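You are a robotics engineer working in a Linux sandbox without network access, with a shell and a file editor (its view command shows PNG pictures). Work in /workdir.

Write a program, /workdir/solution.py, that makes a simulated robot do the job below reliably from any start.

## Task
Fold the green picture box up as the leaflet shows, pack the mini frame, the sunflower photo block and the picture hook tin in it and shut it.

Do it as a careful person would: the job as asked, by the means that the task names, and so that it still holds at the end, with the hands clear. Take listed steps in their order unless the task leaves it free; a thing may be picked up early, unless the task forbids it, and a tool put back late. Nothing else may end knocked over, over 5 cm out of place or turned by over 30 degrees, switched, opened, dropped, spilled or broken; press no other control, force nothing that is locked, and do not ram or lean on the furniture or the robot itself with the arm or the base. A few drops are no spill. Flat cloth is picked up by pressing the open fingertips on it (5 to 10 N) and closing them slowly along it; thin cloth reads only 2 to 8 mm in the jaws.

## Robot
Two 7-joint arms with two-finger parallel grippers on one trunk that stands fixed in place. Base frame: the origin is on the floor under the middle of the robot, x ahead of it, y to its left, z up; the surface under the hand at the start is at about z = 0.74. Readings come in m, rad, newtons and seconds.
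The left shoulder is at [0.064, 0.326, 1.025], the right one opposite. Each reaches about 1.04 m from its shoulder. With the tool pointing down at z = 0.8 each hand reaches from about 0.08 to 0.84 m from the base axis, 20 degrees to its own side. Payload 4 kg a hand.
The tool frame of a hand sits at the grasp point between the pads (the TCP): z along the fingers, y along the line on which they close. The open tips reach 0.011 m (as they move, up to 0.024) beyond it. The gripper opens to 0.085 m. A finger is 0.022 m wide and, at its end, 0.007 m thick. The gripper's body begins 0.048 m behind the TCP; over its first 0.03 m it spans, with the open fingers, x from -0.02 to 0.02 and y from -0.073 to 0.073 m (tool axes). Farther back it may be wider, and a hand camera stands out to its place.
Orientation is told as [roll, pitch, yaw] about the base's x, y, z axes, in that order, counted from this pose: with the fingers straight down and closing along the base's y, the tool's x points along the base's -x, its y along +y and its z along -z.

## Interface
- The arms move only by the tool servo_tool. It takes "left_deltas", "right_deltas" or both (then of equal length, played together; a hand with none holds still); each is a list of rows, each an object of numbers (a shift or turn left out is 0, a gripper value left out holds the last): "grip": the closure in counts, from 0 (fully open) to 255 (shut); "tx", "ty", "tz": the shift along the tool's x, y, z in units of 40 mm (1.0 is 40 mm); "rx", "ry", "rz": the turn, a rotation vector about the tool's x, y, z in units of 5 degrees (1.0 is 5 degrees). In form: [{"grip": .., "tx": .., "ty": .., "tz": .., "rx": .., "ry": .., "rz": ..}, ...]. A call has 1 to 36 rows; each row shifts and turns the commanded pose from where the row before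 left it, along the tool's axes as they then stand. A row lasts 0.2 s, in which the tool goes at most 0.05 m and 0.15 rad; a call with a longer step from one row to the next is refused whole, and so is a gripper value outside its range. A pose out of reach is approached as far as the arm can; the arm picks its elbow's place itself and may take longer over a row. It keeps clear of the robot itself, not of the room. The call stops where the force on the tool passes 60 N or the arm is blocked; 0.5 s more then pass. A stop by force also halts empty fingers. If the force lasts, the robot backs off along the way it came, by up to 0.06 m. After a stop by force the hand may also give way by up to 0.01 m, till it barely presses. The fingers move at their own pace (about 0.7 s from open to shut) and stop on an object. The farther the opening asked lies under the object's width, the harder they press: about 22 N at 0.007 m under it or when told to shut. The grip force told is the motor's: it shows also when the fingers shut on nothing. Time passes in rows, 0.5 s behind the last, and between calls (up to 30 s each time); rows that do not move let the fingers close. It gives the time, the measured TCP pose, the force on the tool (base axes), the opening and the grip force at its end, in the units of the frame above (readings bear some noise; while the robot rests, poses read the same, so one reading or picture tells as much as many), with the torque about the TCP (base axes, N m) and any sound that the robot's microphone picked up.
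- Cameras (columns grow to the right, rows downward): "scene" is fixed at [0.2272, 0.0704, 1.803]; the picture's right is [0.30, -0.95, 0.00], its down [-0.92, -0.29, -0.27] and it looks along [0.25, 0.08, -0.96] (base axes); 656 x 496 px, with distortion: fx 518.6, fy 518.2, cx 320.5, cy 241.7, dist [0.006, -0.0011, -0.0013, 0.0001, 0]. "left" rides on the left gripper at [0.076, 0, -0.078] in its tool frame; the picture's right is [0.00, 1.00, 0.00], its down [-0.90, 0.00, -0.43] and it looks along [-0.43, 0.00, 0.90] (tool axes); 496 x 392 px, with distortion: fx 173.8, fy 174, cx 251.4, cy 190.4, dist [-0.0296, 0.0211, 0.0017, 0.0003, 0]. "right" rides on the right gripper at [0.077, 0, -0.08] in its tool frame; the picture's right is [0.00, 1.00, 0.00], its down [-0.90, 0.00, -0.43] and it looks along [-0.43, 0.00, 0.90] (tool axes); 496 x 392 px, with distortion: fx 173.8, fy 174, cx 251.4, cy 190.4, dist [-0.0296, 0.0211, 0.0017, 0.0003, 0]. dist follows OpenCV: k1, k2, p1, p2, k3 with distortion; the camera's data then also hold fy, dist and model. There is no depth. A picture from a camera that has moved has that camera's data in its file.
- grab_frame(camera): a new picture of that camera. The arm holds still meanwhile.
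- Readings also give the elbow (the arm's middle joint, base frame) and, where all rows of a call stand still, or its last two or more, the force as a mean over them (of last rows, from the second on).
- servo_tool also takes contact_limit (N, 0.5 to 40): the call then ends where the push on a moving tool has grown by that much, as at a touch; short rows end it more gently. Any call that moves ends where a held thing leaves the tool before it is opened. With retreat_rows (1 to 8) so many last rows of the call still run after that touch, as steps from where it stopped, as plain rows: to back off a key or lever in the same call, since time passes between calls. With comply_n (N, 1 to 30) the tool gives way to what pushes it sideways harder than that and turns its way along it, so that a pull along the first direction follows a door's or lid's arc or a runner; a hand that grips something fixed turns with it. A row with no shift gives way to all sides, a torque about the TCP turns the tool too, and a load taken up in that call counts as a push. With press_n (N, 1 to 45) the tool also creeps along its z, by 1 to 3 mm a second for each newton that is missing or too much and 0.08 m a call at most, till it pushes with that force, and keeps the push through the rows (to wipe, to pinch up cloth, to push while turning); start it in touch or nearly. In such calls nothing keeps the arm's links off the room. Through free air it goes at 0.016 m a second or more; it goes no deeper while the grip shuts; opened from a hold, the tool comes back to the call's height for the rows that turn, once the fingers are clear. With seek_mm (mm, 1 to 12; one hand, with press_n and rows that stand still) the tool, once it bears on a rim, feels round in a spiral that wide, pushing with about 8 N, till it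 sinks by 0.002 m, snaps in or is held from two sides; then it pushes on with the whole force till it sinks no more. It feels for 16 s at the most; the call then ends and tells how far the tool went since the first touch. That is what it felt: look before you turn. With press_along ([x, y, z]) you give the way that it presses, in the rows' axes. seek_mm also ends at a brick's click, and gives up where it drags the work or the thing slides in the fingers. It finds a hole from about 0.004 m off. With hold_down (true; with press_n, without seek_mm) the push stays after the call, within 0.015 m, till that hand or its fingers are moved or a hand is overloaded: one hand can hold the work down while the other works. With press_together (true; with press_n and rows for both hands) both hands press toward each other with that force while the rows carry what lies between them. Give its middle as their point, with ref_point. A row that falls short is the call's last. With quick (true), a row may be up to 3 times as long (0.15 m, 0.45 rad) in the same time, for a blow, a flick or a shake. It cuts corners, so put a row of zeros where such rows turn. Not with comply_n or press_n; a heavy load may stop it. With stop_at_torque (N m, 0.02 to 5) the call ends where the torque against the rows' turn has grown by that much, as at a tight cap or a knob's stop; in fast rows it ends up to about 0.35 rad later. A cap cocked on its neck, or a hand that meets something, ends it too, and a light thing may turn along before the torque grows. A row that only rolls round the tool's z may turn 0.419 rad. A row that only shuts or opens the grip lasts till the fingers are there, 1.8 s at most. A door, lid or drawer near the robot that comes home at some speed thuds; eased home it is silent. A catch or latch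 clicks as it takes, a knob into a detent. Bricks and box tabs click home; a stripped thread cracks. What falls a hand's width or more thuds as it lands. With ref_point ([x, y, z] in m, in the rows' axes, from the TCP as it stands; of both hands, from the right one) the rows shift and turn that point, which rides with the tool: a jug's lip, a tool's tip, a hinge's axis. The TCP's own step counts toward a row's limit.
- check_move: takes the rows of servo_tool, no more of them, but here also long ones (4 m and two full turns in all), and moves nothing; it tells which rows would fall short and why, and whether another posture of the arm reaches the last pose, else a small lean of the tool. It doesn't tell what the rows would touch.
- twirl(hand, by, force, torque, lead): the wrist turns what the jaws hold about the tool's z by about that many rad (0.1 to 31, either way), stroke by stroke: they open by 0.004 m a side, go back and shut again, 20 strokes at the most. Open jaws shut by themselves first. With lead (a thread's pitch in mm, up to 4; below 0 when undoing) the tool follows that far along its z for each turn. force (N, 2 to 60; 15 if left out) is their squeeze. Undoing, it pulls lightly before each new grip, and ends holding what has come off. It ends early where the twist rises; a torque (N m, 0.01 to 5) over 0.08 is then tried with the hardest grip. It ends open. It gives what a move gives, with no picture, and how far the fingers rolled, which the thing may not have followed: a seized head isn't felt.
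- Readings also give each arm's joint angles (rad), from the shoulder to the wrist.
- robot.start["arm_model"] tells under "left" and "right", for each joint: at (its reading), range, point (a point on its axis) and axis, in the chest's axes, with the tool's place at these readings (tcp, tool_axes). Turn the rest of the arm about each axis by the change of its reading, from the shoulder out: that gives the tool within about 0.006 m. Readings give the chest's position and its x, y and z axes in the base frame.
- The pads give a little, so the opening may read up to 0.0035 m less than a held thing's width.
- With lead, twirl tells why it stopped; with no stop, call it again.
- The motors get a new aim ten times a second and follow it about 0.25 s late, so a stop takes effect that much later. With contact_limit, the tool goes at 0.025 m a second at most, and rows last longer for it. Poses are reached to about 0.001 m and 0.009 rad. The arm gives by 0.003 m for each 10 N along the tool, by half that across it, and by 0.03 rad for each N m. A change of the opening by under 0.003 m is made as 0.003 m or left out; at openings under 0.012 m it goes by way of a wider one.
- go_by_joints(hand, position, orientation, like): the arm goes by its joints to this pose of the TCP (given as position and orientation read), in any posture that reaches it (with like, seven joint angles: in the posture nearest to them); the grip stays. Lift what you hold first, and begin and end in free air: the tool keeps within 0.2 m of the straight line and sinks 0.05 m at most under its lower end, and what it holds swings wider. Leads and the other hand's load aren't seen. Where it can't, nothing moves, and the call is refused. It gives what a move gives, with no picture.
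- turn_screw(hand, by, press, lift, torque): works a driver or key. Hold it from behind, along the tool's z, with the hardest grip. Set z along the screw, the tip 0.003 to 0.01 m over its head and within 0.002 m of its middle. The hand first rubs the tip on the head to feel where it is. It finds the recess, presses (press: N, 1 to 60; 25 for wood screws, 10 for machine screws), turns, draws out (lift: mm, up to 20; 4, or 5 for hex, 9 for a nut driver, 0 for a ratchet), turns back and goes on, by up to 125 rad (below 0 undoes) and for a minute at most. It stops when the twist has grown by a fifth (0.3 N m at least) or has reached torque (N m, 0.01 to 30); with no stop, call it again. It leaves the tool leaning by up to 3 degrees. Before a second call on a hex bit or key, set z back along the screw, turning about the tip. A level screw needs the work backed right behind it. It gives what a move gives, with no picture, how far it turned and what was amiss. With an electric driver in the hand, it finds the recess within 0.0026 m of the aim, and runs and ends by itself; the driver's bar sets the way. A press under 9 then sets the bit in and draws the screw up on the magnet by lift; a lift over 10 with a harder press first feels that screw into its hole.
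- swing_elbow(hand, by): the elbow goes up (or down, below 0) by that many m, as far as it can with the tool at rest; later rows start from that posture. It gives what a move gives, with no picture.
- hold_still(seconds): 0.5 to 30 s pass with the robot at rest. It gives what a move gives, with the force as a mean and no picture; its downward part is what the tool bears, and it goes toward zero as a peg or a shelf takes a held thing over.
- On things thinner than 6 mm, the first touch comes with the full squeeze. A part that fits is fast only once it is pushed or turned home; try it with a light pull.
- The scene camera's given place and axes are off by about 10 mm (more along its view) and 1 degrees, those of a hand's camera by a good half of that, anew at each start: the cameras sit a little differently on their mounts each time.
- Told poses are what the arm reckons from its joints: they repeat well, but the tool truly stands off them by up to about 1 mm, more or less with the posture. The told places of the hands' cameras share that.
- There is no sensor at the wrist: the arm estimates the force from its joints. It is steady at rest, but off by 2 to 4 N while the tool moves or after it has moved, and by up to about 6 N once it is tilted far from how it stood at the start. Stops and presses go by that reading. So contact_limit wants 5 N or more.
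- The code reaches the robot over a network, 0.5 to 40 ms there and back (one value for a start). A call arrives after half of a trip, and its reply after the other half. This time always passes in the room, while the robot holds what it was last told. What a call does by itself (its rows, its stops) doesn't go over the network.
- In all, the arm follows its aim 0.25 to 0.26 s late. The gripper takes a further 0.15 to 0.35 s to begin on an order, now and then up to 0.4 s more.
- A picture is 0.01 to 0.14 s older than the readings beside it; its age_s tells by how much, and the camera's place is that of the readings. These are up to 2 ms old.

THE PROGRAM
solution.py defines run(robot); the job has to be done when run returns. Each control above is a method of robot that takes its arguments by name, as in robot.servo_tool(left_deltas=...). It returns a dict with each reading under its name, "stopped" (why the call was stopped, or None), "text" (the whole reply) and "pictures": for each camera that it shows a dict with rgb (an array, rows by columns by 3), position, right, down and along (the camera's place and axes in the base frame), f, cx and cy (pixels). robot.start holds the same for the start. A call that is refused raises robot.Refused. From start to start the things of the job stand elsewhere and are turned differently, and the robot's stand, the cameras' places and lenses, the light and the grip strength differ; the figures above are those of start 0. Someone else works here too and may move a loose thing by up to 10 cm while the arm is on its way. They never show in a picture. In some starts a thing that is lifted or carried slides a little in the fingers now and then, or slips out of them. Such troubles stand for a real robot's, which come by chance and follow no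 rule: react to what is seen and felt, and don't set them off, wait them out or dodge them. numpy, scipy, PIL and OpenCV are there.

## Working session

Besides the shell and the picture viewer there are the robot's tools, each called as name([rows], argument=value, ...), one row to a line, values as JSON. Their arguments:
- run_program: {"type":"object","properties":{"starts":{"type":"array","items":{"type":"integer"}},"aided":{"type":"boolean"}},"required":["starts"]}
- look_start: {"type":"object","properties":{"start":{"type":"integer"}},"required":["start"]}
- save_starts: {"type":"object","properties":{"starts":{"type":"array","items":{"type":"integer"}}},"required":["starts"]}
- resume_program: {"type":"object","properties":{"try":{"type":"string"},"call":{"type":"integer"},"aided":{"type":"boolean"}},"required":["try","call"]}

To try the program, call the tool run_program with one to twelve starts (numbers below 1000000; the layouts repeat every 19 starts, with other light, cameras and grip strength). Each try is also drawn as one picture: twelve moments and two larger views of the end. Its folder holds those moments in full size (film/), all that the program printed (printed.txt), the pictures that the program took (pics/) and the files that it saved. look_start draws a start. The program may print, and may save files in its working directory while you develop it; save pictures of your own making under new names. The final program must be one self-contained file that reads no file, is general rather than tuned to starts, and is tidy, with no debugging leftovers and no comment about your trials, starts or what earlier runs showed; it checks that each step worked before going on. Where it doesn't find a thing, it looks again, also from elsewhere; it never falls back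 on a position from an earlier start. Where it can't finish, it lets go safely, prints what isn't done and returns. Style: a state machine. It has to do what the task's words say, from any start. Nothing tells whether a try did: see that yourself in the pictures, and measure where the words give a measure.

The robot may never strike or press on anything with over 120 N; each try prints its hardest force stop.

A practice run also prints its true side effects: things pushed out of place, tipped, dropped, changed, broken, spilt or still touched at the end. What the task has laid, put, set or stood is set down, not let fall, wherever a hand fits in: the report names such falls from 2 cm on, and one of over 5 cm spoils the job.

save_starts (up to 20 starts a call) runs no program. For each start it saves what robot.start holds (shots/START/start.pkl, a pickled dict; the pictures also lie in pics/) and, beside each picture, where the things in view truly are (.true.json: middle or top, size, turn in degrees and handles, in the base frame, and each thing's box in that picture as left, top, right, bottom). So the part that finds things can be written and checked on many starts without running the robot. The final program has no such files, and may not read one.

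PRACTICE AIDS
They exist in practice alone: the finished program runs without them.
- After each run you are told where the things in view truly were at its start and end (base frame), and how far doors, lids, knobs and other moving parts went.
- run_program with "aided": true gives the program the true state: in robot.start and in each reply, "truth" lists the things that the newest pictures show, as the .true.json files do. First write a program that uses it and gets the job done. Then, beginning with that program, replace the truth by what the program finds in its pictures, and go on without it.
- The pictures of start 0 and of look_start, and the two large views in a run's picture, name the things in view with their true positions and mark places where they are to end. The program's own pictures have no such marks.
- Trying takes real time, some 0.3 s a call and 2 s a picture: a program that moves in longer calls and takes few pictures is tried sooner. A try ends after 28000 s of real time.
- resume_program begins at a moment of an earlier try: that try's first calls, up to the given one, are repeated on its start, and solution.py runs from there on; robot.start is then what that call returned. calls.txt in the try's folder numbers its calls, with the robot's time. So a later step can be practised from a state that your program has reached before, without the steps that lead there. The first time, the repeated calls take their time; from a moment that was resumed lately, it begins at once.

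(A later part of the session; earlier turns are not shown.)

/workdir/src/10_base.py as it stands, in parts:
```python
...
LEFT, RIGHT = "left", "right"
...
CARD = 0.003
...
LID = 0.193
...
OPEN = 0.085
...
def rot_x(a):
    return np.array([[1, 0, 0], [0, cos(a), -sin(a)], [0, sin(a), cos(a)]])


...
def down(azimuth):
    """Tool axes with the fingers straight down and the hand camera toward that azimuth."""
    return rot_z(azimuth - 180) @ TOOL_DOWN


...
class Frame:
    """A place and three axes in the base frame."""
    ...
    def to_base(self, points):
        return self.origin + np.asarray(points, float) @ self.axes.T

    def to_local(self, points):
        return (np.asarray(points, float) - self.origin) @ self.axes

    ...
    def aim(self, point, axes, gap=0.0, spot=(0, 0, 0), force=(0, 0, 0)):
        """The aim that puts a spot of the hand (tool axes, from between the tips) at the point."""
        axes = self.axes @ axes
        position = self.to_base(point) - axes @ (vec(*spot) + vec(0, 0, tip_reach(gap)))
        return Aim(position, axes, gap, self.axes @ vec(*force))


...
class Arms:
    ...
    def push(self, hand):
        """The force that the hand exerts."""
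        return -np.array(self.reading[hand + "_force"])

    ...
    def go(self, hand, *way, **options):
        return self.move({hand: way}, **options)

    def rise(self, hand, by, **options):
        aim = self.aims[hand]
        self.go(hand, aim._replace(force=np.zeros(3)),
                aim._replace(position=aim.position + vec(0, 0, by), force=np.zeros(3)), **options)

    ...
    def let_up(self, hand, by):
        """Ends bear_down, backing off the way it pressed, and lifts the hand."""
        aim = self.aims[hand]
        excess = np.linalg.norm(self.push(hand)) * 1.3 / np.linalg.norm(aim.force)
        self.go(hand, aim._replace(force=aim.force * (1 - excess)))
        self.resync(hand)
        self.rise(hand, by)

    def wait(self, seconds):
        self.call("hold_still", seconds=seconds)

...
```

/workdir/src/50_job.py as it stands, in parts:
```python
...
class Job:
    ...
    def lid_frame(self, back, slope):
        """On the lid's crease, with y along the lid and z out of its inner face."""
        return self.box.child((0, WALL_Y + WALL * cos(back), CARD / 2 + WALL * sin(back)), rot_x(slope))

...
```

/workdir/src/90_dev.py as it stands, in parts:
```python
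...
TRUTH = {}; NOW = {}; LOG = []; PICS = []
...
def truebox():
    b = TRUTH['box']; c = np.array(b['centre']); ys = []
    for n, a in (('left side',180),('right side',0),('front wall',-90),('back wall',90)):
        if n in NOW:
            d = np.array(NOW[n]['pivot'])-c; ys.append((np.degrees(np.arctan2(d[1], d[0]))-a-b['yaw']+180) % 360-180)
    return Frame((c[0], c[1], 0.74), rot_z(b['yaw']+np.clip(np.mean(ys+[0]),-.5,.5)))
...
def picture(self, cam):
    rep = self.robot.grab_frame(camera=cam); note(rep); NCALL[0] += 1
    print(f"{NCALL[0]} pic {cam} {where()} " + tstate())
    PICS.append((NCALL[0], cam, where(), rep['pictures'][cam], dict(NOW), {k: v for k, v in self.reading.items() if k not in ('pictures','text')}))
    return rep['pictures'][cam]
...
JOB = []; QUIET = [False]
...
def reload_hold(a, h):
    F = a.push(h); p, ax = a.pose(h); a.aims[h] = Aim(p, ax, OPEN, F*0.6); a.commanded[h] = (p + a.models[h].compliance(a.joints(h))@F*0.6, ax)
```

```bash
cd /workdir && cat src/50_job.py && cat src/90_dev.py && cat dev/x.py && cat mk.sh last.sh dev/mont.py
```

```text
class Crease:
    """A level crease and the open hand that works on its panel with the outer finger's pad.

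    The frame lies on the table under the crease, and its x points to the flat panel's edge.
    """

    def __init__(self, frame, hand, camera_side, length, lean=0):
        self.frame, self.hand, self.length, self.lean = frame, hand, length, lean
        self.camera_side = camera_side

    def pad(self, gap=OPEN):
        return 0, self.camera_side * gap / 2, 0

    def at(self, out, z, force=(0, 0), pitch=3, gap=OPEN):
        axes = rot_x(self.lean) @ rot_y(pitch) @ down(90 * self.camera_side)
        return self.frame.aim((out, 0, z), axes, gap, self.pad(gap), (force[0], 0, force[1]))

    def on_arc(self, angle, radius, inward=0, onward=0, z=0, **shape):
        """The tip on the panel at that angle, pushing toward the crease and around it."""
        force = -inward * cos(angle) - onward * sin(angle), onward * cos(angle) - inward * sin(angle)
        return self.at(radius * cos(angle), radius * sin(angle) + z, force, **shape)


class Job:
    def __init__(self, robot):
        self.arms = Arms(robot)
        self.box = None

    def press_aim(self, hand, x, y, z, force=(0, 0, 0), lean=30):
        side = 1 if hand == LEFT else -1
        return self.box.aim((x, y, z), rot_x(-side * lean) @ down(-90 * side), OPEN,
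                            (-HALF_FINGER_WIDTH, 0, 0), force)

    def hold(self, hand, x, y, force):
        self.arms.go(hand, self.press_aim(hand, x, y, 0.012))
        self.arms.bear_down(hand, self.press_aim(hand, x, y, CARD - 0.001, force))

    def catch_edge(self, crease, push):
        """Slides a fingertip over the table against the panel's edge. Tells the edge's radius."""
        arms, hand, edge = self.arms, crease.hand, crease.length
        arms.go(hand, crease.at(edge + 0.005, -0.001), crease.at(edge + 0.005, -0.001, (0, -5)),
                crease.at(edge - 0.002, -0.001, (-4, -5)), crease.at(edge - 0.002, -0.001, (-push - 2, -5)), step=0.004)
        return crease.frame.to_local(arms.spot(hand, crease.pad()))[0] - 0.0015

    def pry_up(self, crease, push, load, angles):
        """Lifts a flat panel by the grip of a pad on its edge."""
        arms, hand, edge = self.arms, crease.hand, crease.length
        arms.go(hand, crease.at(edge + 0.005, 0.07), crease.at(edge + 0.005, 0.012))
        idle = arms.push(hand)
        radius = self.catch_edge(crease, push)
        arms.go(hand, *(crease.at(radius, z, (-push, 0)) for z in (0, 0.001, 0.002, 0.003)))
        felt = (idle - arms.push(hand)) @ crease.frame.axes[:, 0]
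        push += np.clip(push - felt, -2, 5)
        arms.go(hand, *(crease.on_arc(angle, radius, push, load * ramp(angle, 0, 14)) for angle in angles))

    def fold_side(self, side, wait):
        arms = self.arms
        crease = Crease(self.box.child((side * SIDE_X, 0, 0), rot_z(90 - 90 * side)), LEFT, side, WALL)
        self.pry_up(crease, 14, 6, (4, 6, 8, 10, 13, 16, 20, 24, 28, 32, 36))
        leave = crease.on_arc(14, WALL), crease.at(WALL + 0.007, 0.012)
        crease = Crease(self.box.child((side * SIDE_X, 0.08, 0), rot_z(90 - 90 * side)), LEFT, side, WALL)
        arms.go(LEFT, *leave, crease.at(WALL + 0.007, 0.01), crease.at(WALL + 0.004, 0.003), step=0.015)
        arms.go(LEFT, *(crease.on_arc(angle, WALL - 0.011 * ramp(angle, 40, 90), 7 * (1 - ramp(angle, 30, 60)),
                                      5 * ramp(angle, 12, 30), -0.009 * (1 - ramp(angle, 40, 90)))
                        for angle in np.linspace(12, 132, 21)))
        arms.wait(wait)
        arms.go(LEFT, crease.on_arc(100, 0.046), crease.at(0.03, 0.045), crease.at(0.03, 0.075), step=0.015)

    def fold_ear(self, hand, side, wait=4):
        arms, end = self.arms, 1 if hand == LEFT else -1
        axes = rot_x(-end * 20) @ down(90)
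        corner = (-end * HALF_FINGER_WIDTH, side * OPEN / 2, 0)

        def at(angle, z=0.03, radius=0.042):
            point = side * (SIDE_X + 0.005 - radius * sin(angle)), end * (EAR_Y + radius * cos(angle)), z
            return self.box.aim(point, axes, OPEN, corner)

        arms.go(hand, at(-25, 0.078), at(-25), *map(at, np.linspace(-10, 126, 10)))
        arms.wait(wait)
        arms.go(hand, at(90), at(55), at(55, 0.078), step=0.025)

    def fold_front(self):
        arms = self.arms
        crease = Crease(self.box.child((0, -WALL_Y, 0), rot_z(-90)), RIGHT, 1, WALL + WALL_TOP + INNER_WALL)
        clear = crease.length + 0.005
        arms.go(RIGHT, crease.at(clear, 0.07), crease.at(clear, 0.012))
        radius = self.catch_edge(crease, 7)
        arms.go(RIGHT, *(crease.at(radius, z, (-7, 0)) for z in (0, 0.002, 0.005, 0.01, 0.005)), crease.at(clear, 0.005), step=0.005)
        radius = self.catch_edge(crease, 6)
        arms.go(RIGHT, *(crease.on_arc(a, radius - 0.003 * ramp(a, 5, 25) - 0.004 * ramp(a, 50, 80), 6, 2.5 * ramp(a, 0, 25),
                                       pitch=3 + 17 * ramp(a, 2, 20)) for a in (0, 2, 5, *range(10, 99, 8))))
        arms.go(RIGHT, crease.on_arc(70, 0.106, pitch=20), crease.on_arc(42, 0.108, pitch=20), crease.at(0.1, 0.115, pitch=20))

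    def roll_front(self):
        arms, box = self.arms, self.box

        def roller(y, z, pitch, lean=20, gap=OPEN, force=(0, 0), corner=1):
            return box.aim((-0.034, y - WALL_Y, z), rot_x(pitch) @ rot_y(-lean) @ down(90), gap,
                           (corner * HALF_FINGER_WIDTH, gap / 2, 0), (0, *force))

        def pincer(x, y, z, gap=0.056, force=0):
            return box.aim((x, y, z), down(0), gap, (0, gap / 2, 0), (force, 0, 0))

        arms.go(RIGHT, roller(-0.11, 0.13, 25), roller(-0.11, 0.062, 25),
                *(roller(-0.1 * cos(a) - 0.002, 0.1 * sin(a), 25) for a in range(40, 91, 10)))
        arms.go(RIGHT, *(roller(0.046 * sin(a) - 0.001, 0.056 + 0.045 * cos(a), 25 * (1 - a / 72), force=(5 * cos(a), -7 * sin(a)))
                         for a in range(9, 73, 9)))
        arms.let_up(LEFT, 0.02)
        arms.go(LEFT, self.press_aim(LEFT, 0, 0.05, 0.085), pincer(0.132, -0.02, 0.085), pincer(0.132, -0.02, 0.042))
        arms.move({LEFT: [pincer(0.108, -0.02, 0.042, force=-4)],
                   RIGHT: [roller(0.043, 0.068, 0, gap=0.06, force=(0, -5))]}, step=0.006)
        arms.go(RIGHT, roller(0.043, 0.056, 0, 14, 0.06, (0, -6), -1), step=0.006)
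        arms.picture(LEFT)
        for a in (15, 30, 45):
            arms.go(RIGHT, roller(0.007 + 0.038 * cos(a), 0.0555 - 0.038 * sin(a), 0, 8, 0.06, (-3 * sin(a), -6 * cos(a)), -1), step=0.004)
        arms.go(LEFT, pincer(0.12, -0.02, 0.042), pincer(0.12, -0.02, 0.075), pincer(0.05, -0.11, 0.075), pincer(0.05, -0.11, 0.022))
        arms.picture(LEFT)
        for gap in (0.042, 0.028):
            arms.go(LEFT, *[pincer(0.05, -0.106, 0.02, gap)] * 2)
        arms.go(LEFT, *[pincer(0.05, -0.103, 0.018, 0.01)._replace(gap=0.0)] * 4)

    def lid_frame(self, back, slope):
        """On the lid's crease, with y along the lid and z out of its inner face."""
        return self.box.child((0, WALL_Y + WALL * cos(back), CARD / 2 + WALL * sin(back)), rot_x(slope))

    def wing_aim(self, side, angle, gap, back=90, slope=90, lift=0, off=0):
        """The left hand astride a wing of the raised lid."""
        tilt = np.interp(angle, (30, 125), (15 if side < 0 else 0, 50))
        wing = self.lid_frame(back, slope).child((side * WING_X, 0.148 + lift, 0), rot_x(-90) @ rot_z(-side * angle))
        return wing.aim((side * 0.031, 0, 0), rot_y(side * tilt) @ down(0), gap, (0, 0, off))

    def behind_wing(self, side, back, slope, depth, push=0, pitch=3):
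        lid = self.lid_frame(back, slope)
        point = self.box.to_local(lid.to_base((side * (WING_X + 0.029), 0.177 - depth, -CARD / 2)))
        return self.box.aim(point, rot_x(-pitch) @ down(0), OPEN, (0, -OPEN / 2, 0),
                            (0, -push * cos(slope + 12), -push * sin(slope - 12)))

    def raise_lid(self):
        arms = self.arms
        crease = Crease(self.box.child((-WING_X - 0.029, WALL_Y + WALL, 0), rot_z(90)), LEFT, -1, 0.177)
        arms.go(LEFT, crease.at(0.182, 0.07), crease.at(0.182, 0.012))
        short = 0.177 - self.catch_edge(crease, 6)

        def at(slope):
            depth = short + np.interp(slope, (0, 25, 45, 90), (0, 0.0015, 0.006, 0.016))
            return self.behind_wing(-1, min(0.36 * slope, 9), slope, depth, 7 * (1 - ramp(slope, 40, 60)),
                                    np.interp(slope, (10, 40, 60, 90), (3, 14, 14, 0)))

        for angles in ((0, 0.5, 1.5, 4, 8, 13, 19, 25), (31, 38, 45, 52), (60, 70, 80, 90)):
            arms.go(LEFT, *map(at, angles))
        if NOW['lid']['now'] < 60: raise StepFailed('lost')
        self.pinch_wing(-1, 9)
        for backs in ((15, 22, 30), (45, 60, 75, 90)):
            arms.go(LEFT, *(self.wing_aim(-1, 0, 0, back, lift=0.003) for back in backs))

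    def pinch_wing(self, side, back):
        self.arms.go(LEFT, *(self.wing_aim(side, 0, gap, back, 90 + np.degrees(gap / 2 / 0.16)) ._replace(axes=self.wing_aim(side, 0, gap, back).axes) for gap in (0.06, 0.06, 0.04, 0.04, 0.02, 0.02, 0, 0, 0, 0)))

    def fold_wing(self, side):
        arms = self.arms
        for angles in ((8, 16, 24, 32, 45, 60, 75, 90, 105, 120), (130, 135), (143,)):
            arms.go(LEFT, *(self.wing_aim(side, a, 0) for a in angles))
        arms.picture(RIGHT)
        arms.wait(8)
        arms.go(LEFT, *(self.wing_aim(side, a, 0) for a in (125, 110, 95, 84)))
        arms.go(LEFT, *(self.wing_aim(side, 84, 0, back) for back in (75, 60, 50)), *[self.wing_aim(side, 84, 0.02, 50)] * 3,
                self.wing_aim(side, 84, 0.02, 50, off=0.06), self.wing_aim(side, 84, 0.02, 50, lift=0.07, off=0.06))

    def fold_flap(self, top):
        arms = self.arms

        def at(back, slope, gap=0.0, lift=0):
            point = self.box.to_local(self.lid_frame(back, slope).to_base((0, LID, 0)))
            return self.box.aim(point + vec(0, 0, 0.02 + lift), down(0), gap)

        b, l = NOW['back wall']['now'], TRUTH['lid']['now']
        arms.go(LEFT, at(b, b + l, OPEN, 0.06), at(b, b + l, OPEN, -0.003), *[at(b, b + l, 0.04)] * 2, *[at(b, b + l)] * 4)
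        if arms.gap(LEFT) < 0.001: raise StepFailed('missed')
        arms.go(LEFT, *(at(0.53 * slope, slope) for slope in np.linspace(b + l, 42, 5)))
        arms.go(LEFT, *(at(0.53 * slope, slope) for slope in range(34, 1, -8)))
        crease = Crease(self.box.child((0, WALL_Y + WALL + LID, 0), rot_z(90)), LEFT, -1, FLAP)
        arms.go(LEFT, *(crease.at(-0.003, 0.028, pitch=0, gap=gap) for gap in (0.01, 0.02, 0.03, 0.04, 0.05, 0.06, 0.07, OPEN, OPEN)))
        for angles in ((105, 120, 135), (145,), (top,)):
            arms.go(LEFT, *(crease.on_arc(a, 0.034, 0, 5, 0.003) for a in angles))
        arms.wait(8)
        arms.go(LEFT, *(crease.on_arc(a, 0.034) for a in (135, 110, 90, 70)), crease.at(0.012, 0.06), crease.at(0.012, 0.12), crease.at(0.012, 0.2), crease.at(0, 0.27))

    def press_wing(self, side, top):
        arms = self.arms

        def at(angle, slope=90, gap=0.0, lift=0):
            lid = self.lid_frame(0.53 * slope, slope)
            point = self.box.to_local(lid.to_base((side * (WING_X + 0.031 * cos(angle)), 0.158, 0.031 * sin(angle))))
            return self.box.aim(point + vec(0, 0, lift), down(-side * angle), gap, (0, 0, -0.012))

        arms.go(LEFT, at(0, 90, OPEN, 0.11), at(0, 90, OPEN, 0.01), *[at(0, 90, 0.04)] * 2, *[at(0)] * 4)
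        arms.go(LEFT, *map(at, range(7, 92, 7)))
        arms.go(LEFT, *(at(90, slope) for slope in range(82, 40, -8)))
        arms.go(LEFT, *(at(90, slope) for slope in range(34, 1, -8)))
        crease = Crease(self.box.child((side * WING_X, WALL_Y + WALL + 0.15, 0), rot_z(90 - 90 * side)), LEFT, -1, WING)
        arms.go(LEFT, *(crease.at(0, 0.028, pitch=0, gap=gap) for gap in (0.01, 0.02, 0.03, 0.04, 0.05, 0.06, 0.07, OPEN, OPEN)))
        for angles in ((105, 120, 135), (top,)):
            arms.go(LEFT, *(crease.on_arc(a, 0.034, 0, 5, 0.003) for a in angles))
        arms.wait(8)
        arms.go(LEFT, *(crease.on_arc(a, 0.034) for a in (135, 110, 90, 70)), crease.at(0.012, 0.06), crease.at(0.012, 0.12), crease.at(0.012, 0.2), crease.at(0.012, 0.3))

# ======================= development harness
import pickle, time
np.set_printoptions(precision=4, suppress=True, linewidth=200)
SH = {'left side':'Ls','right side':'Rs','left front ear':'LF','right front ear':'RF','left back ear':'LB','right back ear':'RB','front wall':'fw','wall top':'wt','inner wall':'iw','back wall':'bw','lid':'lid','left lid wing':'Lw','right lid wing':'Rw','lid flap':'fl'}
TRUTH = {}; NOW = {}; LOG = []; PICS = []
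def note(rep):
    NOW.clear()
    for t in rep.get('truth', []) or []:
        n = t['name'].replace('green picture box', 'box').replace('box ', ''); TRUTH[n] = NOW[n] = t
def truebox():
    b = TRUTH['box']; c = np.array(b['centre']); ys = []
    for n, a in (('left side',180),('right side',0),('front wall',-90),('back wall',90)):
        if n in NOW:
            d = np.array(NOW[n]['pivot'])-c; ys.append((np.degrees(np.arctan2(d[1], d[0]))-a-b['yaw']+180) % 360-180)
    return Frame((c[0], c[1], 0.74), rot_z(b['yaw']+np.clip(np.mean(ys+[0]),-.5,.5)))
LAST = {}
def changed(k, v, tol=0.9):
    if np.abs(np.array(LAST.get(k, 0))-v).max() > tol: LAST[k] = v; return True
def tstate():
    o = ''
    if 'box' in NOW and changed('box', np.r_[np.array(NOW['box']['centre'])*1000, NOW['box']['yaw'], NOW['box']['tilt']]): b = NOW['box']; o += f"box={b['centre'][0]:.3f},{b['centre'][1]:.3f},{b['centre'][2]:.3f},{b['yaw']:.0f},{b['tilt']} "
    return o + ' '.join(f"{k}={NOW[n]['now']:.0f}" for n, k in SH.items() if n in NOW and changed(k, NOW[n]['now']))
import sys
_call = Arms.call; _pic = Arms.picture; NCALL = [0]
def where():
    f = sys._getframe(2); names = []
    while f:
        if f.f_code.co_name not in ('move','go','rise','call','run','picture') and f.f_globals is globals(): names.append(f'{f.f_code.co_name}:{f.f_lineno}')
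        f = f.f_back
    return names[0] if names else ''
def call(self, tool, **a):
    rep = _call(self, tool, **a); note(rep); NCALL[0] += 1
    o = f"{NCALL[0]} {rep['t']:.0f}s {where()} " + tstate()
    for h in HANDS:
        if h+'_deltas' in a or a.get('hand') == h:
            B = truebox() if 'box' in TRUTH else (JOB[0].box if JOB and JOB[0].box else Frame((0,0,.74),np.eye(3)))
            p = B.to_local(self.spot(h))*1000; F = B.axes.T @ self.push(h)
            o += f" |{h[0]} {p[0]:.1f},{p[1]:.1f},{p[2]:.1f} F{F[0]:.0f},{F[1]:.0f},{F[2]:.0f} g{self.gap(h)*1000:.1f}"
    if not QUIET[0]: print(o)
    for l in rep['text'].split('\n'):
        if not l.startswith(('t:', 'left_', 'right_', 'chest', 'left joints', 'right joints', 'truth')): print('   >>', l[:230], rep['left_joint angles'] if 'left hand' in l else '', rep['right_joint angles'] if 'right hand' in l else '')
    LOG.append((NCALL[0], {k: v for k, v in rep.items() if k != 'pictures'}, dict(self.commanded), a))
    return rep
def picture(self, cam):
    rep = self.robot.grab_frame(camera=cam); note(rep); NCALL[0] += 1
    print(f"{NCALL[0]} pic {cam} {where()} " + tstate())
    PICS.append((NCALL[0], cam, where(), rep['pictures'][cam], dict(NOW), {k: v for k, v in self.reading.items() if k not in ('pictures','text')}))
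    return rep['pictures'][cam]
Arms.call = call; Arms.picture = picture
JOB = []; QUIET = [False]
def dump():
    pickle.dump(LOG, open('log.pkl', 'wb')); pickle.dump(PICS, open('pics.pkl', 'wb'))
def run(robot):
    note(robot.start)
    try: experiment(robot)
    except StepFailed as e: print('FAILED', e)
    finally: dump()
def reload_hold(a, h):
    F = a.push(h); p, ax = a.pose(h); a.aims[h] = Aim(p, ax, OPEN, F*0.6); a.commanded[h] = (p + a.models[h].compliance(a.joints(h))@F*0.6, ax)
def experiment(robot):
    j = Job(robot); JOB.append(j); a = j.arms; j.box = box = truebox()
    def closer(ky, kz, dy, dz, lean=25, f=(0, 0)):
        across = vec(np.sqrt(OPEN ** 2 - dy ** 2 - dz ** 2), dy, dz) / OPEN
        along = vec(0, -sin(lean), -cos(lean)); along -= across * (along @ across); along /= np.linalg.norm(along)
        axes = np.array([np.cross(across, along), across, along]).T
        return box.aim((-0.0425, WALL_Y + ky, kz), axes, OPEN, (-HALF_FINGER_WIDTH, -OPEN / 2, 0), (0, *f))
    def lid(l, s=0.055):
        return closer(0.002, 0.04, -s * sin(l) - 0.002 + 0.005, 0.0145 + s * cos(l) + 0.002)
    print(closer(0.002, 0.04, 0, 0), a.aims[LEFT])
    a.go(LEFT, *(closer(0.002, 0.04, -0.01 * t, 0.05 * t) for t in np.linspace(0, 1, 6)))
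    for l in (25, 35, 45, 55, 65, 72): a.go(LEFT, lid(l))
    a.picture('right'); a.picture('left'); a.picture('scene')
#!/bin/bash
cd /workdir; cat src/[0-8]*.py src/90_dev.py "$@" > solution.py; python3 -m py_compile solution.py; date
#!/bin/bash
cd /workdir; date; d=$(ls -d runs/* | tail -1); echo $d; cat $d/printed.txt
import sys,glob,os
from PIL import Image,ImageDraw
# mont.py run cols [names/filters...]
run=sorted(glob.glob('runs/'+sys.argv[1]+'*'))[-1] if sys.argv[1]!='-' else sorted(glob.glob('runs/*'))[-1]
cols=int(sys.argv[2]); fs=sorted(glob.glob(run+'/pics/*.png')); fs=[f for f in fs if '/000_' not in f]
if len(sys.argv)>3:
    out=[]
    for a in sys.argv[3:]:
        if ':' in a: i,j=a.split(':'); out+=fs[int(i or 0):int(j) if j else None]
        else: out+=[f for f in fs if a in os.path.basename(f)]
    fs=out
w,h=(496,392) if cols>2 else (656,496)
W=Image.new('RGB',(w*cols,h*((len(fs)+cols-1)//cols)))
for j,f in enumerate(fs):
    im=Image.open(f).resize((w,h)); ImageDraw.Draw(im).text((3,3),os.path.basename(f),fill=(255,255,0)); W.paste(im,((j%cols)*w,(j//cols)*h))
W.save('tmp/a.png'); print(run,len(fs))
```

```bash
cd /workdir && python3 dev/mont.py 036 3 && cat runs/036_start0/printed.txt | cut -c1-200 | tail -30; ls runs/036_start0 runs/036_start0/film; ls start0/pics; ls pics | head
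```

```text
runs/036_start0 3
Aim(position=array([0.5519, 0.2487, 0.7855]), axes=array([[ 0.0834,  0.9958, -0.0389],
       [ 0.9025, -0.092 , -0.4208],
       [-0.4226,  0.    , -0.9063]]), gap=0.085, force=array([0., 0., 0.])) Aim(position=array([0.5538, 0.2528, 0.7836]), axes=array([[ 0.0827,  0.9958, -0.0402],
       [ 0.9039, -0.0919, -0.4177],
       [-0.4196, -0.0018, -0.9077]]), gap=0.085, force=array([0., 0., 0.]))
1 410s experiment:585 box=0.533,0.137,0.770,-2,16 Ls=89 Rs=89 LF=90 LB=101 RB=90 fw=90 wt=80 iw=99 bw=90 lid=40 Rw=83 |l 13.3,103.9,62.2 F-0,-5,-1 g85.0
2 411s experiment:586 box=0.522,0.136,0.780,3,22 LF=91 RB=91 lid=38 |l 26.6,100.3,72.5 F-2,-11,-5 g85.0
3 412s experiment:586 box=0.524,0.132,0.778,1,21 RB=100 |l 25.4,105.1,72.4 F-4,-15,-8 g85.4
4 412s experiment:586 box=0.524,0.130,0.775,0,19 LB=106 RB=105 lid=39 |l 27.2,107.0,70.6 F-7,-19,-10 g86.6
5 413s experiment:586 box=0.522,0.129,0.769,1,16 LB=111 RB=111 |l 31.6,105.7,66.5 F-8,-20,-8 g83.9
6 414s experiment:586 box=0.523,0.127,0.766,0,14 LB=115 RB=114 |l 31.0,108.2,63.4 F-10,-22,-8 g83.1
7 415s experiment:586 box=0.524,0.126,0.763,-1,12 LB=118 RB=116 bw=91 |l 29.9,110.6,59.8 F-9,-23,-8 g82.7
8 pic right experiment:587 fl=57
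9 pic left experiment:587 
10 pic scene experiment:587 Lw=79
runs/036_start0:
calls.txt
film
film.png
log.pkl
pics
pics.pkl
printed.txt
solution.py

runs/036_start0/film:
00_367s.png
01_367s.png
02_389s.png
03_389s.png
04_389s.png
05_410s.png
06_410s.png
07_415s.png
08_415s.png
09_415s.png
10_415s.png
11_415s.png
000_left.json
000_left.png
000_right.json
000_right.png
000_scene.json
000_scene.png
```

View /workdir/tmp/a.png

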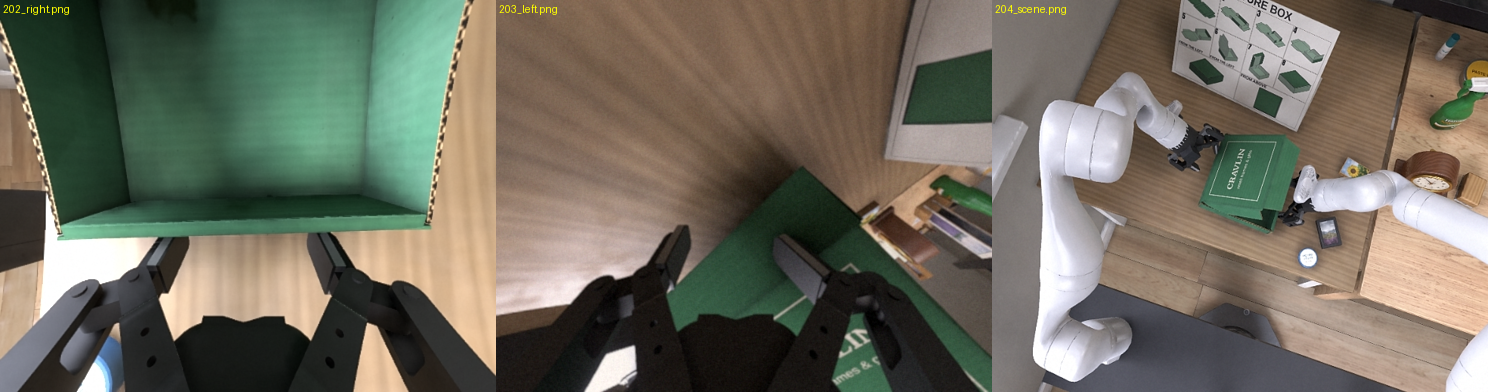

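View /workdir/start0/pics/000_scene.png

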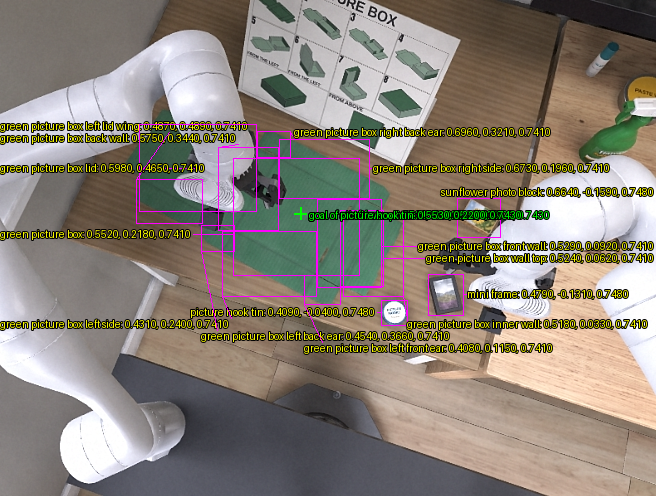

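```bash
cd /workdir && python3 - <<'E'
import json,glob
for s in range(19):
    seen={}
    for f in glob.glob(f'shots/{s}/pics/*.true.json'):
        d=json.load(open(f))
        for t in (d if isinstance(d,list) else d.get('things',d)):
            if 'picture box' not in t['name']: seen[t['name']]=t
    if s==0: print(seen)
    print(s,[(k[:4],[round(x,3) for x in v.get('centre',v.get('top'))[:2]],v.get('yaw')) for k,v in sorted(seen.items()) if not k.startswith('goal')])
E
cat runs/035_start0/printed.txt | cut -c1-160 | head -20; sed -n '/^def experiment/,$p' runs/035_start0/solution.py
```

```text
{'mini frame': {'name': 'mini frame', 'centre': [0.479, -0.131, 0.748], 'size': [0.054, 0.076, 0.016], 'yaw': -62.0, 'tilt': 0, 'foot_top_z': [0.74, 0.756], 'box': [37, 132, 92, 177]}, 'sunflower photo block': {'name': 'sunflower photo block', 'centre': [0.664, -0.159, 0.748], 'size': [0.052, 0.072, 0.016], 'yaw': -14.0, 'tilt': 0, 'foot_top_z': [0.74, 0.756], 'box': [68, 212, 106, 236]}, 'picture hook tin': {'name': 'picture hook tin', 'centre': [0.409, -0.04, 0.748], 'size': [0.051, 0.051, 0.016], 'yaw': -66.0, 'tilt': 0, 'foot_top_z': [0.74, 0.756], 'box': [79, 108, 111, 136]}}
0 [('mini', [0.479, -0.131], -62.0), ('pict', [0.409, -0.04], -66.0), ('sunf', [0.664, -0.159], -14.0)]
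1 [('mini', [0.45, -0.227], -40.0), ('pict', [0.622, -0.161], -15.0), ('sunf', [0.444, -0.121], -107.0)]
2 [('mant', [0.65, -0.395], -90.0), ('mini', [0.658, -0.119], 80.0), ('pict', [0.366, -0.056], -59.0), ('sunf', [0.352, -0.155], -65.0), ('wind', [0.7, -0.395], None)]
3 [('mini', [0.491, -0.18], -103.0), ('pict', [0.789, -0.248], -133.0), ('sunf', [0.765, -0.099], -86.0)]
4 [('mant', [0.7, -0.295], -90.0), ('mini', [0.484, -0.004], 146.0), ('pict', [0.804, -0.032], 157.0), ('sunf', [0.636, -0.077], -18.0)]
5 [('mini', [0.537, -0.145], 138.0), ('pict', [0.75, -0.118], -48.0), ('sunf', [0.647, -0.092], 87.0)]
6 [('mini', [0.525, -0.208], -82.0), ('pict', [0.502, -0.111], -25.0), ('sunf', [0.731, -0.229], -123.0)]
7 [('mini', [0.482, -0.156], 107.0), ('pict', [0.554, -0.049], 126.0), ('sunf', [0.694, -0.084], 87.0)]
8 [('mini', [0.439, -0.12], -73.0), ('pict', [0.679, -0.094], 25.0), ('sunf', [0.411, -0.007], -160.0)]
9 [('mant', [0.6, -0.345], -90.0), ('mini', [0.641, -0.14], -137.0), ('minu', [0.567, -0.354], None), ('pict', [0.474, -0.119], 168.0), ('sunf', [0.386, -0.121], 110.0)]
10 [('felt', [0.66, -0.58], -10.0), ('mant', [0.65, -0.445], -90.0), ('mini', [0.379, -0.264], 94.0), ('pict', [0.624, -0.259], 84.0), ('smal', [0.84, -0.47], -70.0), ('smal', [0.829, -0.441], None), ('sunf', [0.523, -0.263], 89.0), ('wind', [0.7, -0.445], None)]
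11 [('mini', [0.767, -0.085], -109.0), ('pict', [0.65, -0.166], 13.0), ('sunf', [0.544, -0.168], -52.0)]
12 [('mant', [0.75, -0.345], -90.0), ('mini', [0.654, -0.105], 11.0), ('pict', [0.459, -0.009], 38.0), ('sunf', [0.495, -0.104], -10.0)]
13 [('mini', [0.492, -0.173], -128.0), ('pict', [0.785, -0.135], -40.0), ('sunf', [0.681, -0.121], -176.0)]
14 [('mant', [0.6, -0.395], -90.0), ('mini', [0.441, -0.227], 90.0), ('pict', [0.629, -0.077], -111.0), ('sunf', [0.564, -0.21], -175.0)]
15 [('mini', [0.499, -0.097], 171.0), ('pict', [0.594, -0.146], -43.0), ('sunf', [0.733, -0.139], 14.0)]
16 [('mant', [0.7, -0.345], -90.0), ('mini', [0.471, -0.153], 16.0), ('pict', [0.748, -0.136], 117.0), ('sunf', [0.615, -0.192], 24.0)]
17 [('mant', [0.7, -0.395], -90.0), ('mini', [0.476, -0.184], -27.0), ('pict', [0.647, -0.189], -167.0), ('sunf', [0.765, -0.069], -85.0)]
18 [('mant', [0.7, -0.395], -90.0), ('mini', [0.666, -0.154], 20.0), ('pict', [0.443, -0.233], -172.0), ('sunf', [0.5, -0.125], 136.0)]
1 376s experiment:580 box=0.540,0.131,0.741,-5,0 Ls=89 Rs=89 LF=90 LB=101 RB=87 fw=90 wt=80 iw=99 bw=36 lid=32 fl=21 |l 0.6,216.9,229.9 F3,1,-0 g3.1
2 379s experiment:581 lid=27 Lw=80 Rw=83 fl=99 |l 1.1,236.9,196.4 F5,1,-3 g3.1
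3 386s wait:297 box=0.540,0.130,0.741,-5,0 
4 389s experiment:583 lid=31 fl=57 |l 0.8,180.6,262.4 F2,1,1 g19.9
5 391s experiment:584  |l 0.1,179.9,302.1 F-0,0,-0 g19.9
6 pic left experiment:585 
7 393s let_up:292 box=0.542,0.133,0.741,-5,0  |r 3.6,-4.2,13.7 F-2,-0,0 g85.0
8 395s let_up:294  |r 3.3,-4.4,82.5 F-2,-0,1 g85.0
9 397s experiment:589  |r 0.0,-114.1,24.0 F-2,-1,0 g85.0
10 403s experiment:592 box=0.542,0.132,0.741,-5,0 bw=40 lid=37 |l 0.7,173.7,11.5 F1,-2,1 g85.0
11 406s experiment:593 bw=49 lid=43 |l 1.1,143.2,19.1 F2,-1,2 g85.0
12 407s experiment:593 box=0.542,0.132,0.742,-5,0 bw=64 lid=40 |l 1.2,128.9,29.6 F2,-2,3 g85.0
13 408s experiment:593 box=0.541,0.131,0.742,-5,0 RB=89 bw=82 |l 1.5,117.7,33.6 F-1,-4,0 g85.0
14 pic right experiment:594 
15 409s experiment:595 box=0.542,0.133,0.750,-5,5  |l 1.2,115.5,52.6 F-1,-3,-0 g85.0
16 410s experiment:595 box=0.542,0.134,0.755,-5,7 bw=85 |l 1.4,111.9,62.0 F2,-3,-0 g85.0
17 411s experiment:595 box=0.542,0.134,0.756,-5,8 RB=90 bw=90 |l 1.2,106.6,64.9 F1,-8,-1 g85.0
18 412s experiment:595 box=0.542,0.130,0.757,-5,9 fw=90 |l 2.0,107.7,67.7 F2,-8,-2 g85.0
19 413s experiment:595 box=0.542,0.128,0.757,-5,9 RB=93 |l 1.9,107.4,67.8 F1,-15,-3 g85.0
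20 414s experiment:595 box=0.542,0.125,0.758,-5,9 LB=104 RB=103 |l 1.6,105.9,69.4 F2,-21,-5 g85.0
def experiment(robot):
    j = Job(robot); JOB.append(j); a = j.arms; j.box = box = truebox()
    def at(back, slope, f, gap=0.0, lift=0):
        flap = j.lid_frame(back, slope).child((0, LID, 0), rot_x(f - 90))
        return flap.aim((0, 0, 0.02 + lift), down(0), gap)
    a.go(LEFT, at(35, 68, 22, OPEN, 0.06), at(35, 68, 22, OPEN, -0.003), *[at(35, 68, 22, 0.04)] * 2, *[at(35, 68, 22)] * 4)
    a.go(LEFT, *(at(30, 56, f) for f in range(35, 101, 5)))
    a.wait(6)
    a.go(LEFT, *(at(35, 68, f) for f in (80, 70, 58)), *[at(35, 68, 58, 0.02)] * 3, at(35, 68, 58, 0.02, 0.045))
    a.rise(LEFT, 0.04)
    a.picture('left')
    reload_hold(a, RIGHT)
    a.let_up(RIGHT, 0.07)
    j.box = box = truebox()
    a.go(RIGHT, j.press_aim(RIGHT, 0, -0.135, 0.075), j.press_aim(RIGHT, 0, -0.135, 0.02), j.press_aim(RIGHT, 0, -0.1235, 0.02))
    def lean(y, z, l):
        return box.aim((0, WALL_Y + y, z), rot_x(-l) @ down(90), OPEN, (-HALF_FINGER_WIDTH, 0, 0))
    a.go(LEFT, lean(0.1, 0.3, 0), lean(0.21, 0.28, 0), lean(0.21, 0.06, 0), lean(0.14, 0.04, 10), lean(0.06, 0.018, 25))
    for y, z in ((0.03, 0.025), (0.015, 0.035), (0.002, 0.04)): a.go(LEFT, lean(y, z, 25), step=0.008)
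    a.picture('right')
    for y, z in ((0.002, 0.056), (-0.002, 0.066), (-0.008, 0.068), (-0.014, 0.068), (-0.02, 0.068), (-0.03, 0.068)): a.go(LEFT, lean(y, z, 10 if y > -0.01 else 0), step=0.005)
    a.picture('right')
    for y, z in ((-0.05, 0.075), (-0.09, 0.088)): a.go(LEFT, lean(y, z, 0), step=0.008)
    a.picture('right'); a.picture('left')
```

```bash
cd /workdir && cat > dev/x.py <<'E'
def experiment(robot):
    j = Job(robot); JOB.append(j); a = j.arms; j.box = box = truebox()
    reload_hold(a, RIGHT)
    a.let_up(RIGHT, 0.12)
    a.go(LEFT, box.aim((-0.1, 0.4, 0.33), down(0), 0.02))
    j.box = box = truebox()
    table = Frame((0, 0, 0.74), np.eye(3))
    a.go(RIGHT, table.aim((0.42, -0.1, 0.25), down(0), OPEN)); a.picture('right')
    for name, place in (('mini frame', (-0.04, 0.04)), ('sunflower photo block', (0.04, 0.04)), ('picture hook tin', (0, -0.028))):
        t = TRUTH[name]; x, y, _ = t['centre']; w = t['size'][0]
        az = (t['yaw'] + 90 + 135) % 180 - 135
        g = w + 0.02
        a.go(RIGHT, table.aim((x, y, 0.1), down(az), g), table.aim((x, y, 0.008), down(az), g))
        a.go(RIGHT, *[a.aims[RIGHT]._replace(gap=w - 0.008)] * 3)
        a.wait(0.5); f0 = a.push(RIGHT)
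        def at(z, gap=w - 0.008): return box.aim((*place, z), down(-90), g)._replace(gap=gap)
        a.rise(RIGHT, 0.09); a.wait(0.5); print(name, a.push(RIGHT) - f0)
        a.go(RIGHT, at(0.1), at(0.02), at(0.0115))
        a.go(RIGHT, *[at(0.0115, w + 0.01)] * 3, at(0.1, w + 0.01))
    a.picture('right')
    def shut(back, slope, inset, lean=0, off=0):
        point = box.to_local(j.lid_frame(back, slope).to_base((0, LID - inset, -CARD / 2 - off)))
        return box.aim(point, rot_x(lean) @ down(0), OPEN, (0, OPEN / 2, 0))
    def raw(y, z): return box.aim((0, y, z), down(0), OPEN, (0, OPEN / 2, 0))
    a.go(RIGHT, raw(0, 0.28), raw(0.255, 0.28), raw(0.255, 0.185))
    a.go(RIGHT, raw(0.2, 0.195), raw(0.15, 0.21), shut(50, 95, 0.03))
    for b, s in ((54, 110), (58, 125), (62, 140), (65, 150), (68, 160)): a.go(RIGHT, shut(b, s, 0.03), step=0.02)
    a.picture('right')
    for inset in (0.06, 0.08): a.go(RIGHT, shut(68, 160, inset), step=0.01)
    a.picture('right')
    for b, s in ((70, 164), (72, 168)): a.go(RIGHT, shut(b, s, 0.08, s - 160), step=0.01)
    a.picture('right'); a.picture('left')
    a.go(RIGHT, shut(72, 168, 0.045, 5), step=0.01)
    for b, s in ((78, 172), (84, 176), (90, 180)): a.go(RIGHT, shut(b, s, 0.05, 5), step=0.005)
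    a.picture('right'); a.picture('left')
    a.wait(6)
    a.rise(RIGHT, 0.1); a.wait(3)
    a.picture('right'); a.picture('scene')
E
./mk.sh dev/x.py
```

```text
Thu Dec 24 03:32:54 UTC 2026
```

resume_program(try="035_start0", call=140, aided=true)

```text
start 0: the program ran to its end; ended at 452 s after 29 calls; force stops 0; side effects: none; picture: runs/037_start0/film.png
truly, at the start (base frame, m): green picture box middle [0.552, 0.218, 0.741], turned -10.0 degrees; mini frame middle [0.479, -0.131, 0.748], turned -62.0 degrees; green picture box inside top [0.553, 0.22, 0.743], turned -10.0 degrees; sunflower photo block middle [0.664, -0.159, 0.748], turned -14.0 degrees; picture hook tin middle [0.409, -0.04, 0.748], turned -66.0 degrees; green picture box left side middle [0.431, 0.24, 0.741], turned to 0.0 degrees (shut 90.0, open 0.0); green picture box left back ear middle [0.454, 0.366, 0.741], turned to 0.0 degrees (shut 90.0, open 0.0); green picture box back wall middle [0.575, 0.344, 0.741], turned to -0.0 degrees (shut 90.0, open 0.0); green picture box left front ear middle [0.408, 0.115, 0.741], turned to -0.0 degrees (shut 90.0, open 0.0); green picture box front wall middle [0.529, 0.092, 0.741], turned to -0.0 degrees (shut 90.0, open 0.0); green picture box wall top middle [0.524, 0.062, 0.741], turned to -0.0 degrees (shut 90.0, open 0.0); green picture box right side middle [0.673, 0.196, 0.741], turned to 0.0 degrees (shut 90.0, open 0.0); green picture box left lid wing middle [0.487, 0.489, 0.741], turned to 0.0 degrees (shut 90.0, open 0.0); green picture box inner wall middle [0.518, 0.033, 0.741], turned to 0.0 degrees (shut 90.0, open 0.0); green picture box right back ear middle [0.696, 0.321, 0.741], turned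 to 0.0 degrees (shut 90.0, open 0.0); green picture box lid middle [0.598, 0.465, 0.741], turned to 0.0 degrees (shut 90.0, open 0.0)
truly, at the end (base frame, m): green picture box middle [0.545, 0.132, 0.741], turned -5.0 degrees; mini frame middle [0.509, 0.178, 0.751], turned 175.0 degrees; green picture box inside top [0.546, 0.134, 0.743], turned -5.0 degrees; sunflower photo block middle [0.587, 0.168, 0.751], turned -5.0 degrees; picture hook tin middle [0.454, -0.011, 0.748], turned -102.0 degrees; green picture box lid flap middle [0.565, 0.346, 0.965], turned to 57.1 degrees (shut 90.0, open 0.0); green picture box lid middle [0.563, 0.318, 0.859], turned to 31.0 degrees (shut 90.0, open 0.0); green picture box left lid wing middle [0.466, 0.309, 0.871], turned to 79.8 degrees (shut 90.0, open 0.0); green picture box right lid wing middle [0.655, 0.292, 0.871], turned to 82.6 degrees (shut 90.0, open 0.0); green picture box wall top middle [0.536, 0.034, 0.795], turned to 79.7 degrees (shut 90.0, open 0.0); green picture box left back ear middle [0.486, 0.231, 0.769], turned to 100.9 degrees (shut 90.0, open 0.0); green picture box left side middle [0.449, 0.141, 0.768], turned to 88.7 degrees (shut 90.0, open 0.0); green picture box right back ear middle [0.622, 0.226, 0.769], turned to 86.9 degrees (shut 90.0, open 0.0); green picture box right side middle [0.642, 0.123, 0.768], turned to 88.7 degrees (shut 90.0, open 0.0); green picture box inner wall middle [0.537, 0.038, 0.77], turned to 99.4 degrees (shut 90.0, open 0.0); green picture box back wall middle [0.557, 0.256, 0.756], turned to 34.2 degrees (shut 90.0, open 0.0)
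truly, parts that move: green picture box left side turns from 90 (shut) to 0 (open) degrees: 0 at the start, 0 to 88.7 on the way, 88.7 at the end; green picture box left back ear turns from 90 (shut) to 0 (open) degrees: 0 at the start, 0 to 101 on the way, 100.9 at the end; green picture box back wall turns from 90 (shut) to 0 (open) degrees: -0 at the start, -0 to 35.9 on the way, 34.2 at the end; green picture box left front ear turns from 90 (shut) to 0 (open) degrees: -0 at the start, -0 to 89.6 on the way, 89.6 at the end; green picture box front wall turns from 90 (shut) to 0 (open) degrees: -0 at the start, -0 to 89.6 on the way, 89.6 at the end; green picture box wall top turns from 90 (shut) to 0 (open) degrees: -0 at the start, -0 to 79.7 on the way, 79.7 at the end; green picture box right side turns from 90 (shut) to 0 (open) degrees: 0 at the start, 0 to 88.7 on the way, 88.7 at the end; green picture box left lid wing turns from 90 (shut) to 0 (open) degrees: 0 at the start, 0 to 79.8 on the way, 79.8 at the end
1 393s let_up:292 box=0.542,0.133,0.741,-5,0 Ls=89 Rs=89 LF=90 LB=101 RB=87 fw=90 wt=80 iw=99 bw=35 lid=31 fl=57 |r 3.3,-4.2,13.8 F-2,-0,0 g85.0
2 395s let_up:294  |r 3.5,-4.5,132.8 F-1,0,1 g85.0
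3 397s experiment:579 Rw=83 |l -99.9,396.7,329.3 F1,1,-0 g19.9
4 400s experiment:582 Lw=80 |r -99.5,-244.7,248.6 F-1,-0,-0 g85.0
5 pic right experiment:582 
6 402s experiment:587  |r -38.0,-268.5,5.5 F-1,-1,-1 g74.5
7 404s experiment:588  |r -38.4,-268.7,0.8 F-1,0,-0 g53.8
8 406s wait:297 
9 407s experiment:591  |r -38.2,-269.4,91.0 F-0,0,0 g53.8
10 408s wait:297 
mini frame [ 0.9 -0.4  0.3]
11 413s experiment:592  |r -39.3,41.3,9.2 F-2,-1,-4 g53.8
12 415s experiment:593  |r -39.2,39.4,96.0 F-1,1,-1 g64.0
13 418s experiment:587  |r 148.9,-279.7,6.1 F-2,0,-0 g72.2
14 421s experiment:588  |r 148.7,-279.8,1.0 F-1,1,0 g51.9
15 422s wait:297 
16 423s experiment:591  |r 149.0,-279.3,90.4 F-1,-1,-0 g51.9
17 424s wait:297 
sunflower photo block [-0.3 -1.8 -0.8]
18 428s experiment:592  |r 40.2,39.3,6.4 F0,1,0 g51.9
19 431s experiment:593 box=0.545,0.132,0.741,-5,0  |r 37.2,38.8,96.6 F-1,-0,-0 g62.0
20 436s experiment:587  |r -126.5,-238.5,6.5 F-2,-1,-1 g71.4
21 438s experiment:588  |r -126.6,-237.7,2.0 F-1,1,-4 g50.7
22 440s wait:297 
23 441s experiment:591  |r -127.4,-238.3,91.2 F-0,-0,1 g50.7
24 442s wait:297 
picture hook tin [ 1.3 -1.1  4.1]
25 444s experiment:592  |r -67.1,-136.0,90.6 F-1,-0,-0 g39.8
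   >> stopped in row 9 (right hand): the held thing left the tool; the commanded pose is now the measured one  [0.84, 0.703, 0.265, 1.51, -0.215, 0.956, -1.101]
26 447s experiment:592  |r -2.8,-27.1,4.5 F-1,0,-1 g43.7
27 449s experiment:593  |r -2.4,-26.9,97.2 F-0,-0,0 g61.6
28 pic right experiment:594 
29 452s experiment:599  |r -3.4,23.9,231.8 F-1,0,-1 g85.0
   >> right hand out of reach, approached as far as the arm can: row 9 (row 9: joint 4 at its end (1 is at the shoulder); short by 0.005 m and 0.035 rad)  [0.794, 1.178, 0.34, 0.035, -0.333, 1.927, -1.297]
FAILED the right hand does not reach
```

```bash
cd /workdir && tail -4 runs/037_start0/calls.txt | cut -c1-100 && cat > dev/x.py <<'E'
def experiment(robot):
    j = Job(robot); JOB.append(j); a = j.arms; j.box = box = truebox()
    table = Frame((0, 0, 0.74), np.eye(3))
    QUIET[0] = True
    a.go(RIGHT, table.aim((0.42, -0.1, 0.2), down(0), OPEN)); a.picture('right')
    for name, place in (('picture hook tin', (0, -0.028)),):
        t = TRUTH[name]; x, y, _ = t['centre']; w = t['size'][0]
        az = -90
        g = w + 0.02
        a.go(RIGHT, table.aim((x, y, 0.1), down(az), g), table.aim((x, y, 0.009), down(az), g))
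        a.go(RIGHT, *[a.aims[RIGHT]._replace(gap=w - 0.008)] * 3)
        def at(z, gap=w - 0.008): return box.aim((*place, z), down(-90), g)._replace(gap=gap)
        a.rise(RIGHT, 0.07)
        a.go(RIGHT, at(0.08), at(0.02), at(0.0125))
        a.go(RIGHT, *[at(0.0125, w + 0.01)] * 3, at(0.1, w + 0.01))
    QUIET[0] = False
    a.picture('right')
    j.box = box = truebox()
    def shut(back, slope, inset, lean=0, off=0):
        point = box.to_local(j.lid_frame(back, slope).to_base((0, LID - inset, -CARD / 2 - off)))
        return box.aim(point, rot_x(lean) @ down(0), OPEN, (0, OPEN / 2, 0))
    def raw(y, z, lean=15): return box.aim((0, y, z), rot_x(lean) @ down(0), OPEN, (0, OPEN / 2, 0))
    a.go(RIGHT, raw(0, 0.27), raw(0.255, 0.285), raw(0.255, 0.185))
    a.go(RIGHT, raw(0.2, 0.195), raw(0.15, 0.21), shut(50, 95, 0.03, 10))
    for b, s in ((54, 110), (58, 125), (62, 140), (65, 150), (68, 160)): a.go(RIGHT, shut(b, s, 0.03), step=0.02)
    a.picture('right')
    for inset in (0.06, 0.08): a.go(RIGHT, shut(68, 160, inset), step=0.01)
    a.picture('right')
    for b, s in ((70, 164), (72, 168)): a.go(RIGHT, shut(b, s, 0.08, s - 160), step=0.01)
    a.picture('right'); a.picture('left')
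    a.go(RIGHT, shut(72, 168, 0.045, 5), step=0.01)
    for b, s in ((78, 172), (84, 176), (90, 180)): a.go(RIGHT, shut(b, s, 0.05, 5), step=0.005)
    a.picture('right'); a.picture('left')
    a.wait(6)
    a.rise(RIGHT, 0.1); a.wait(3)
    a.picture('right'); a.picture('scene')
E
./mk.sh dev/x.py
```

```text
166 447.1 s servo_tool
167 449.2 s servo_tool
168 449.2 s grab_frame
169 451.8 s servo_tool
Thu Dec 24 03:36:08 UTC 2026
```

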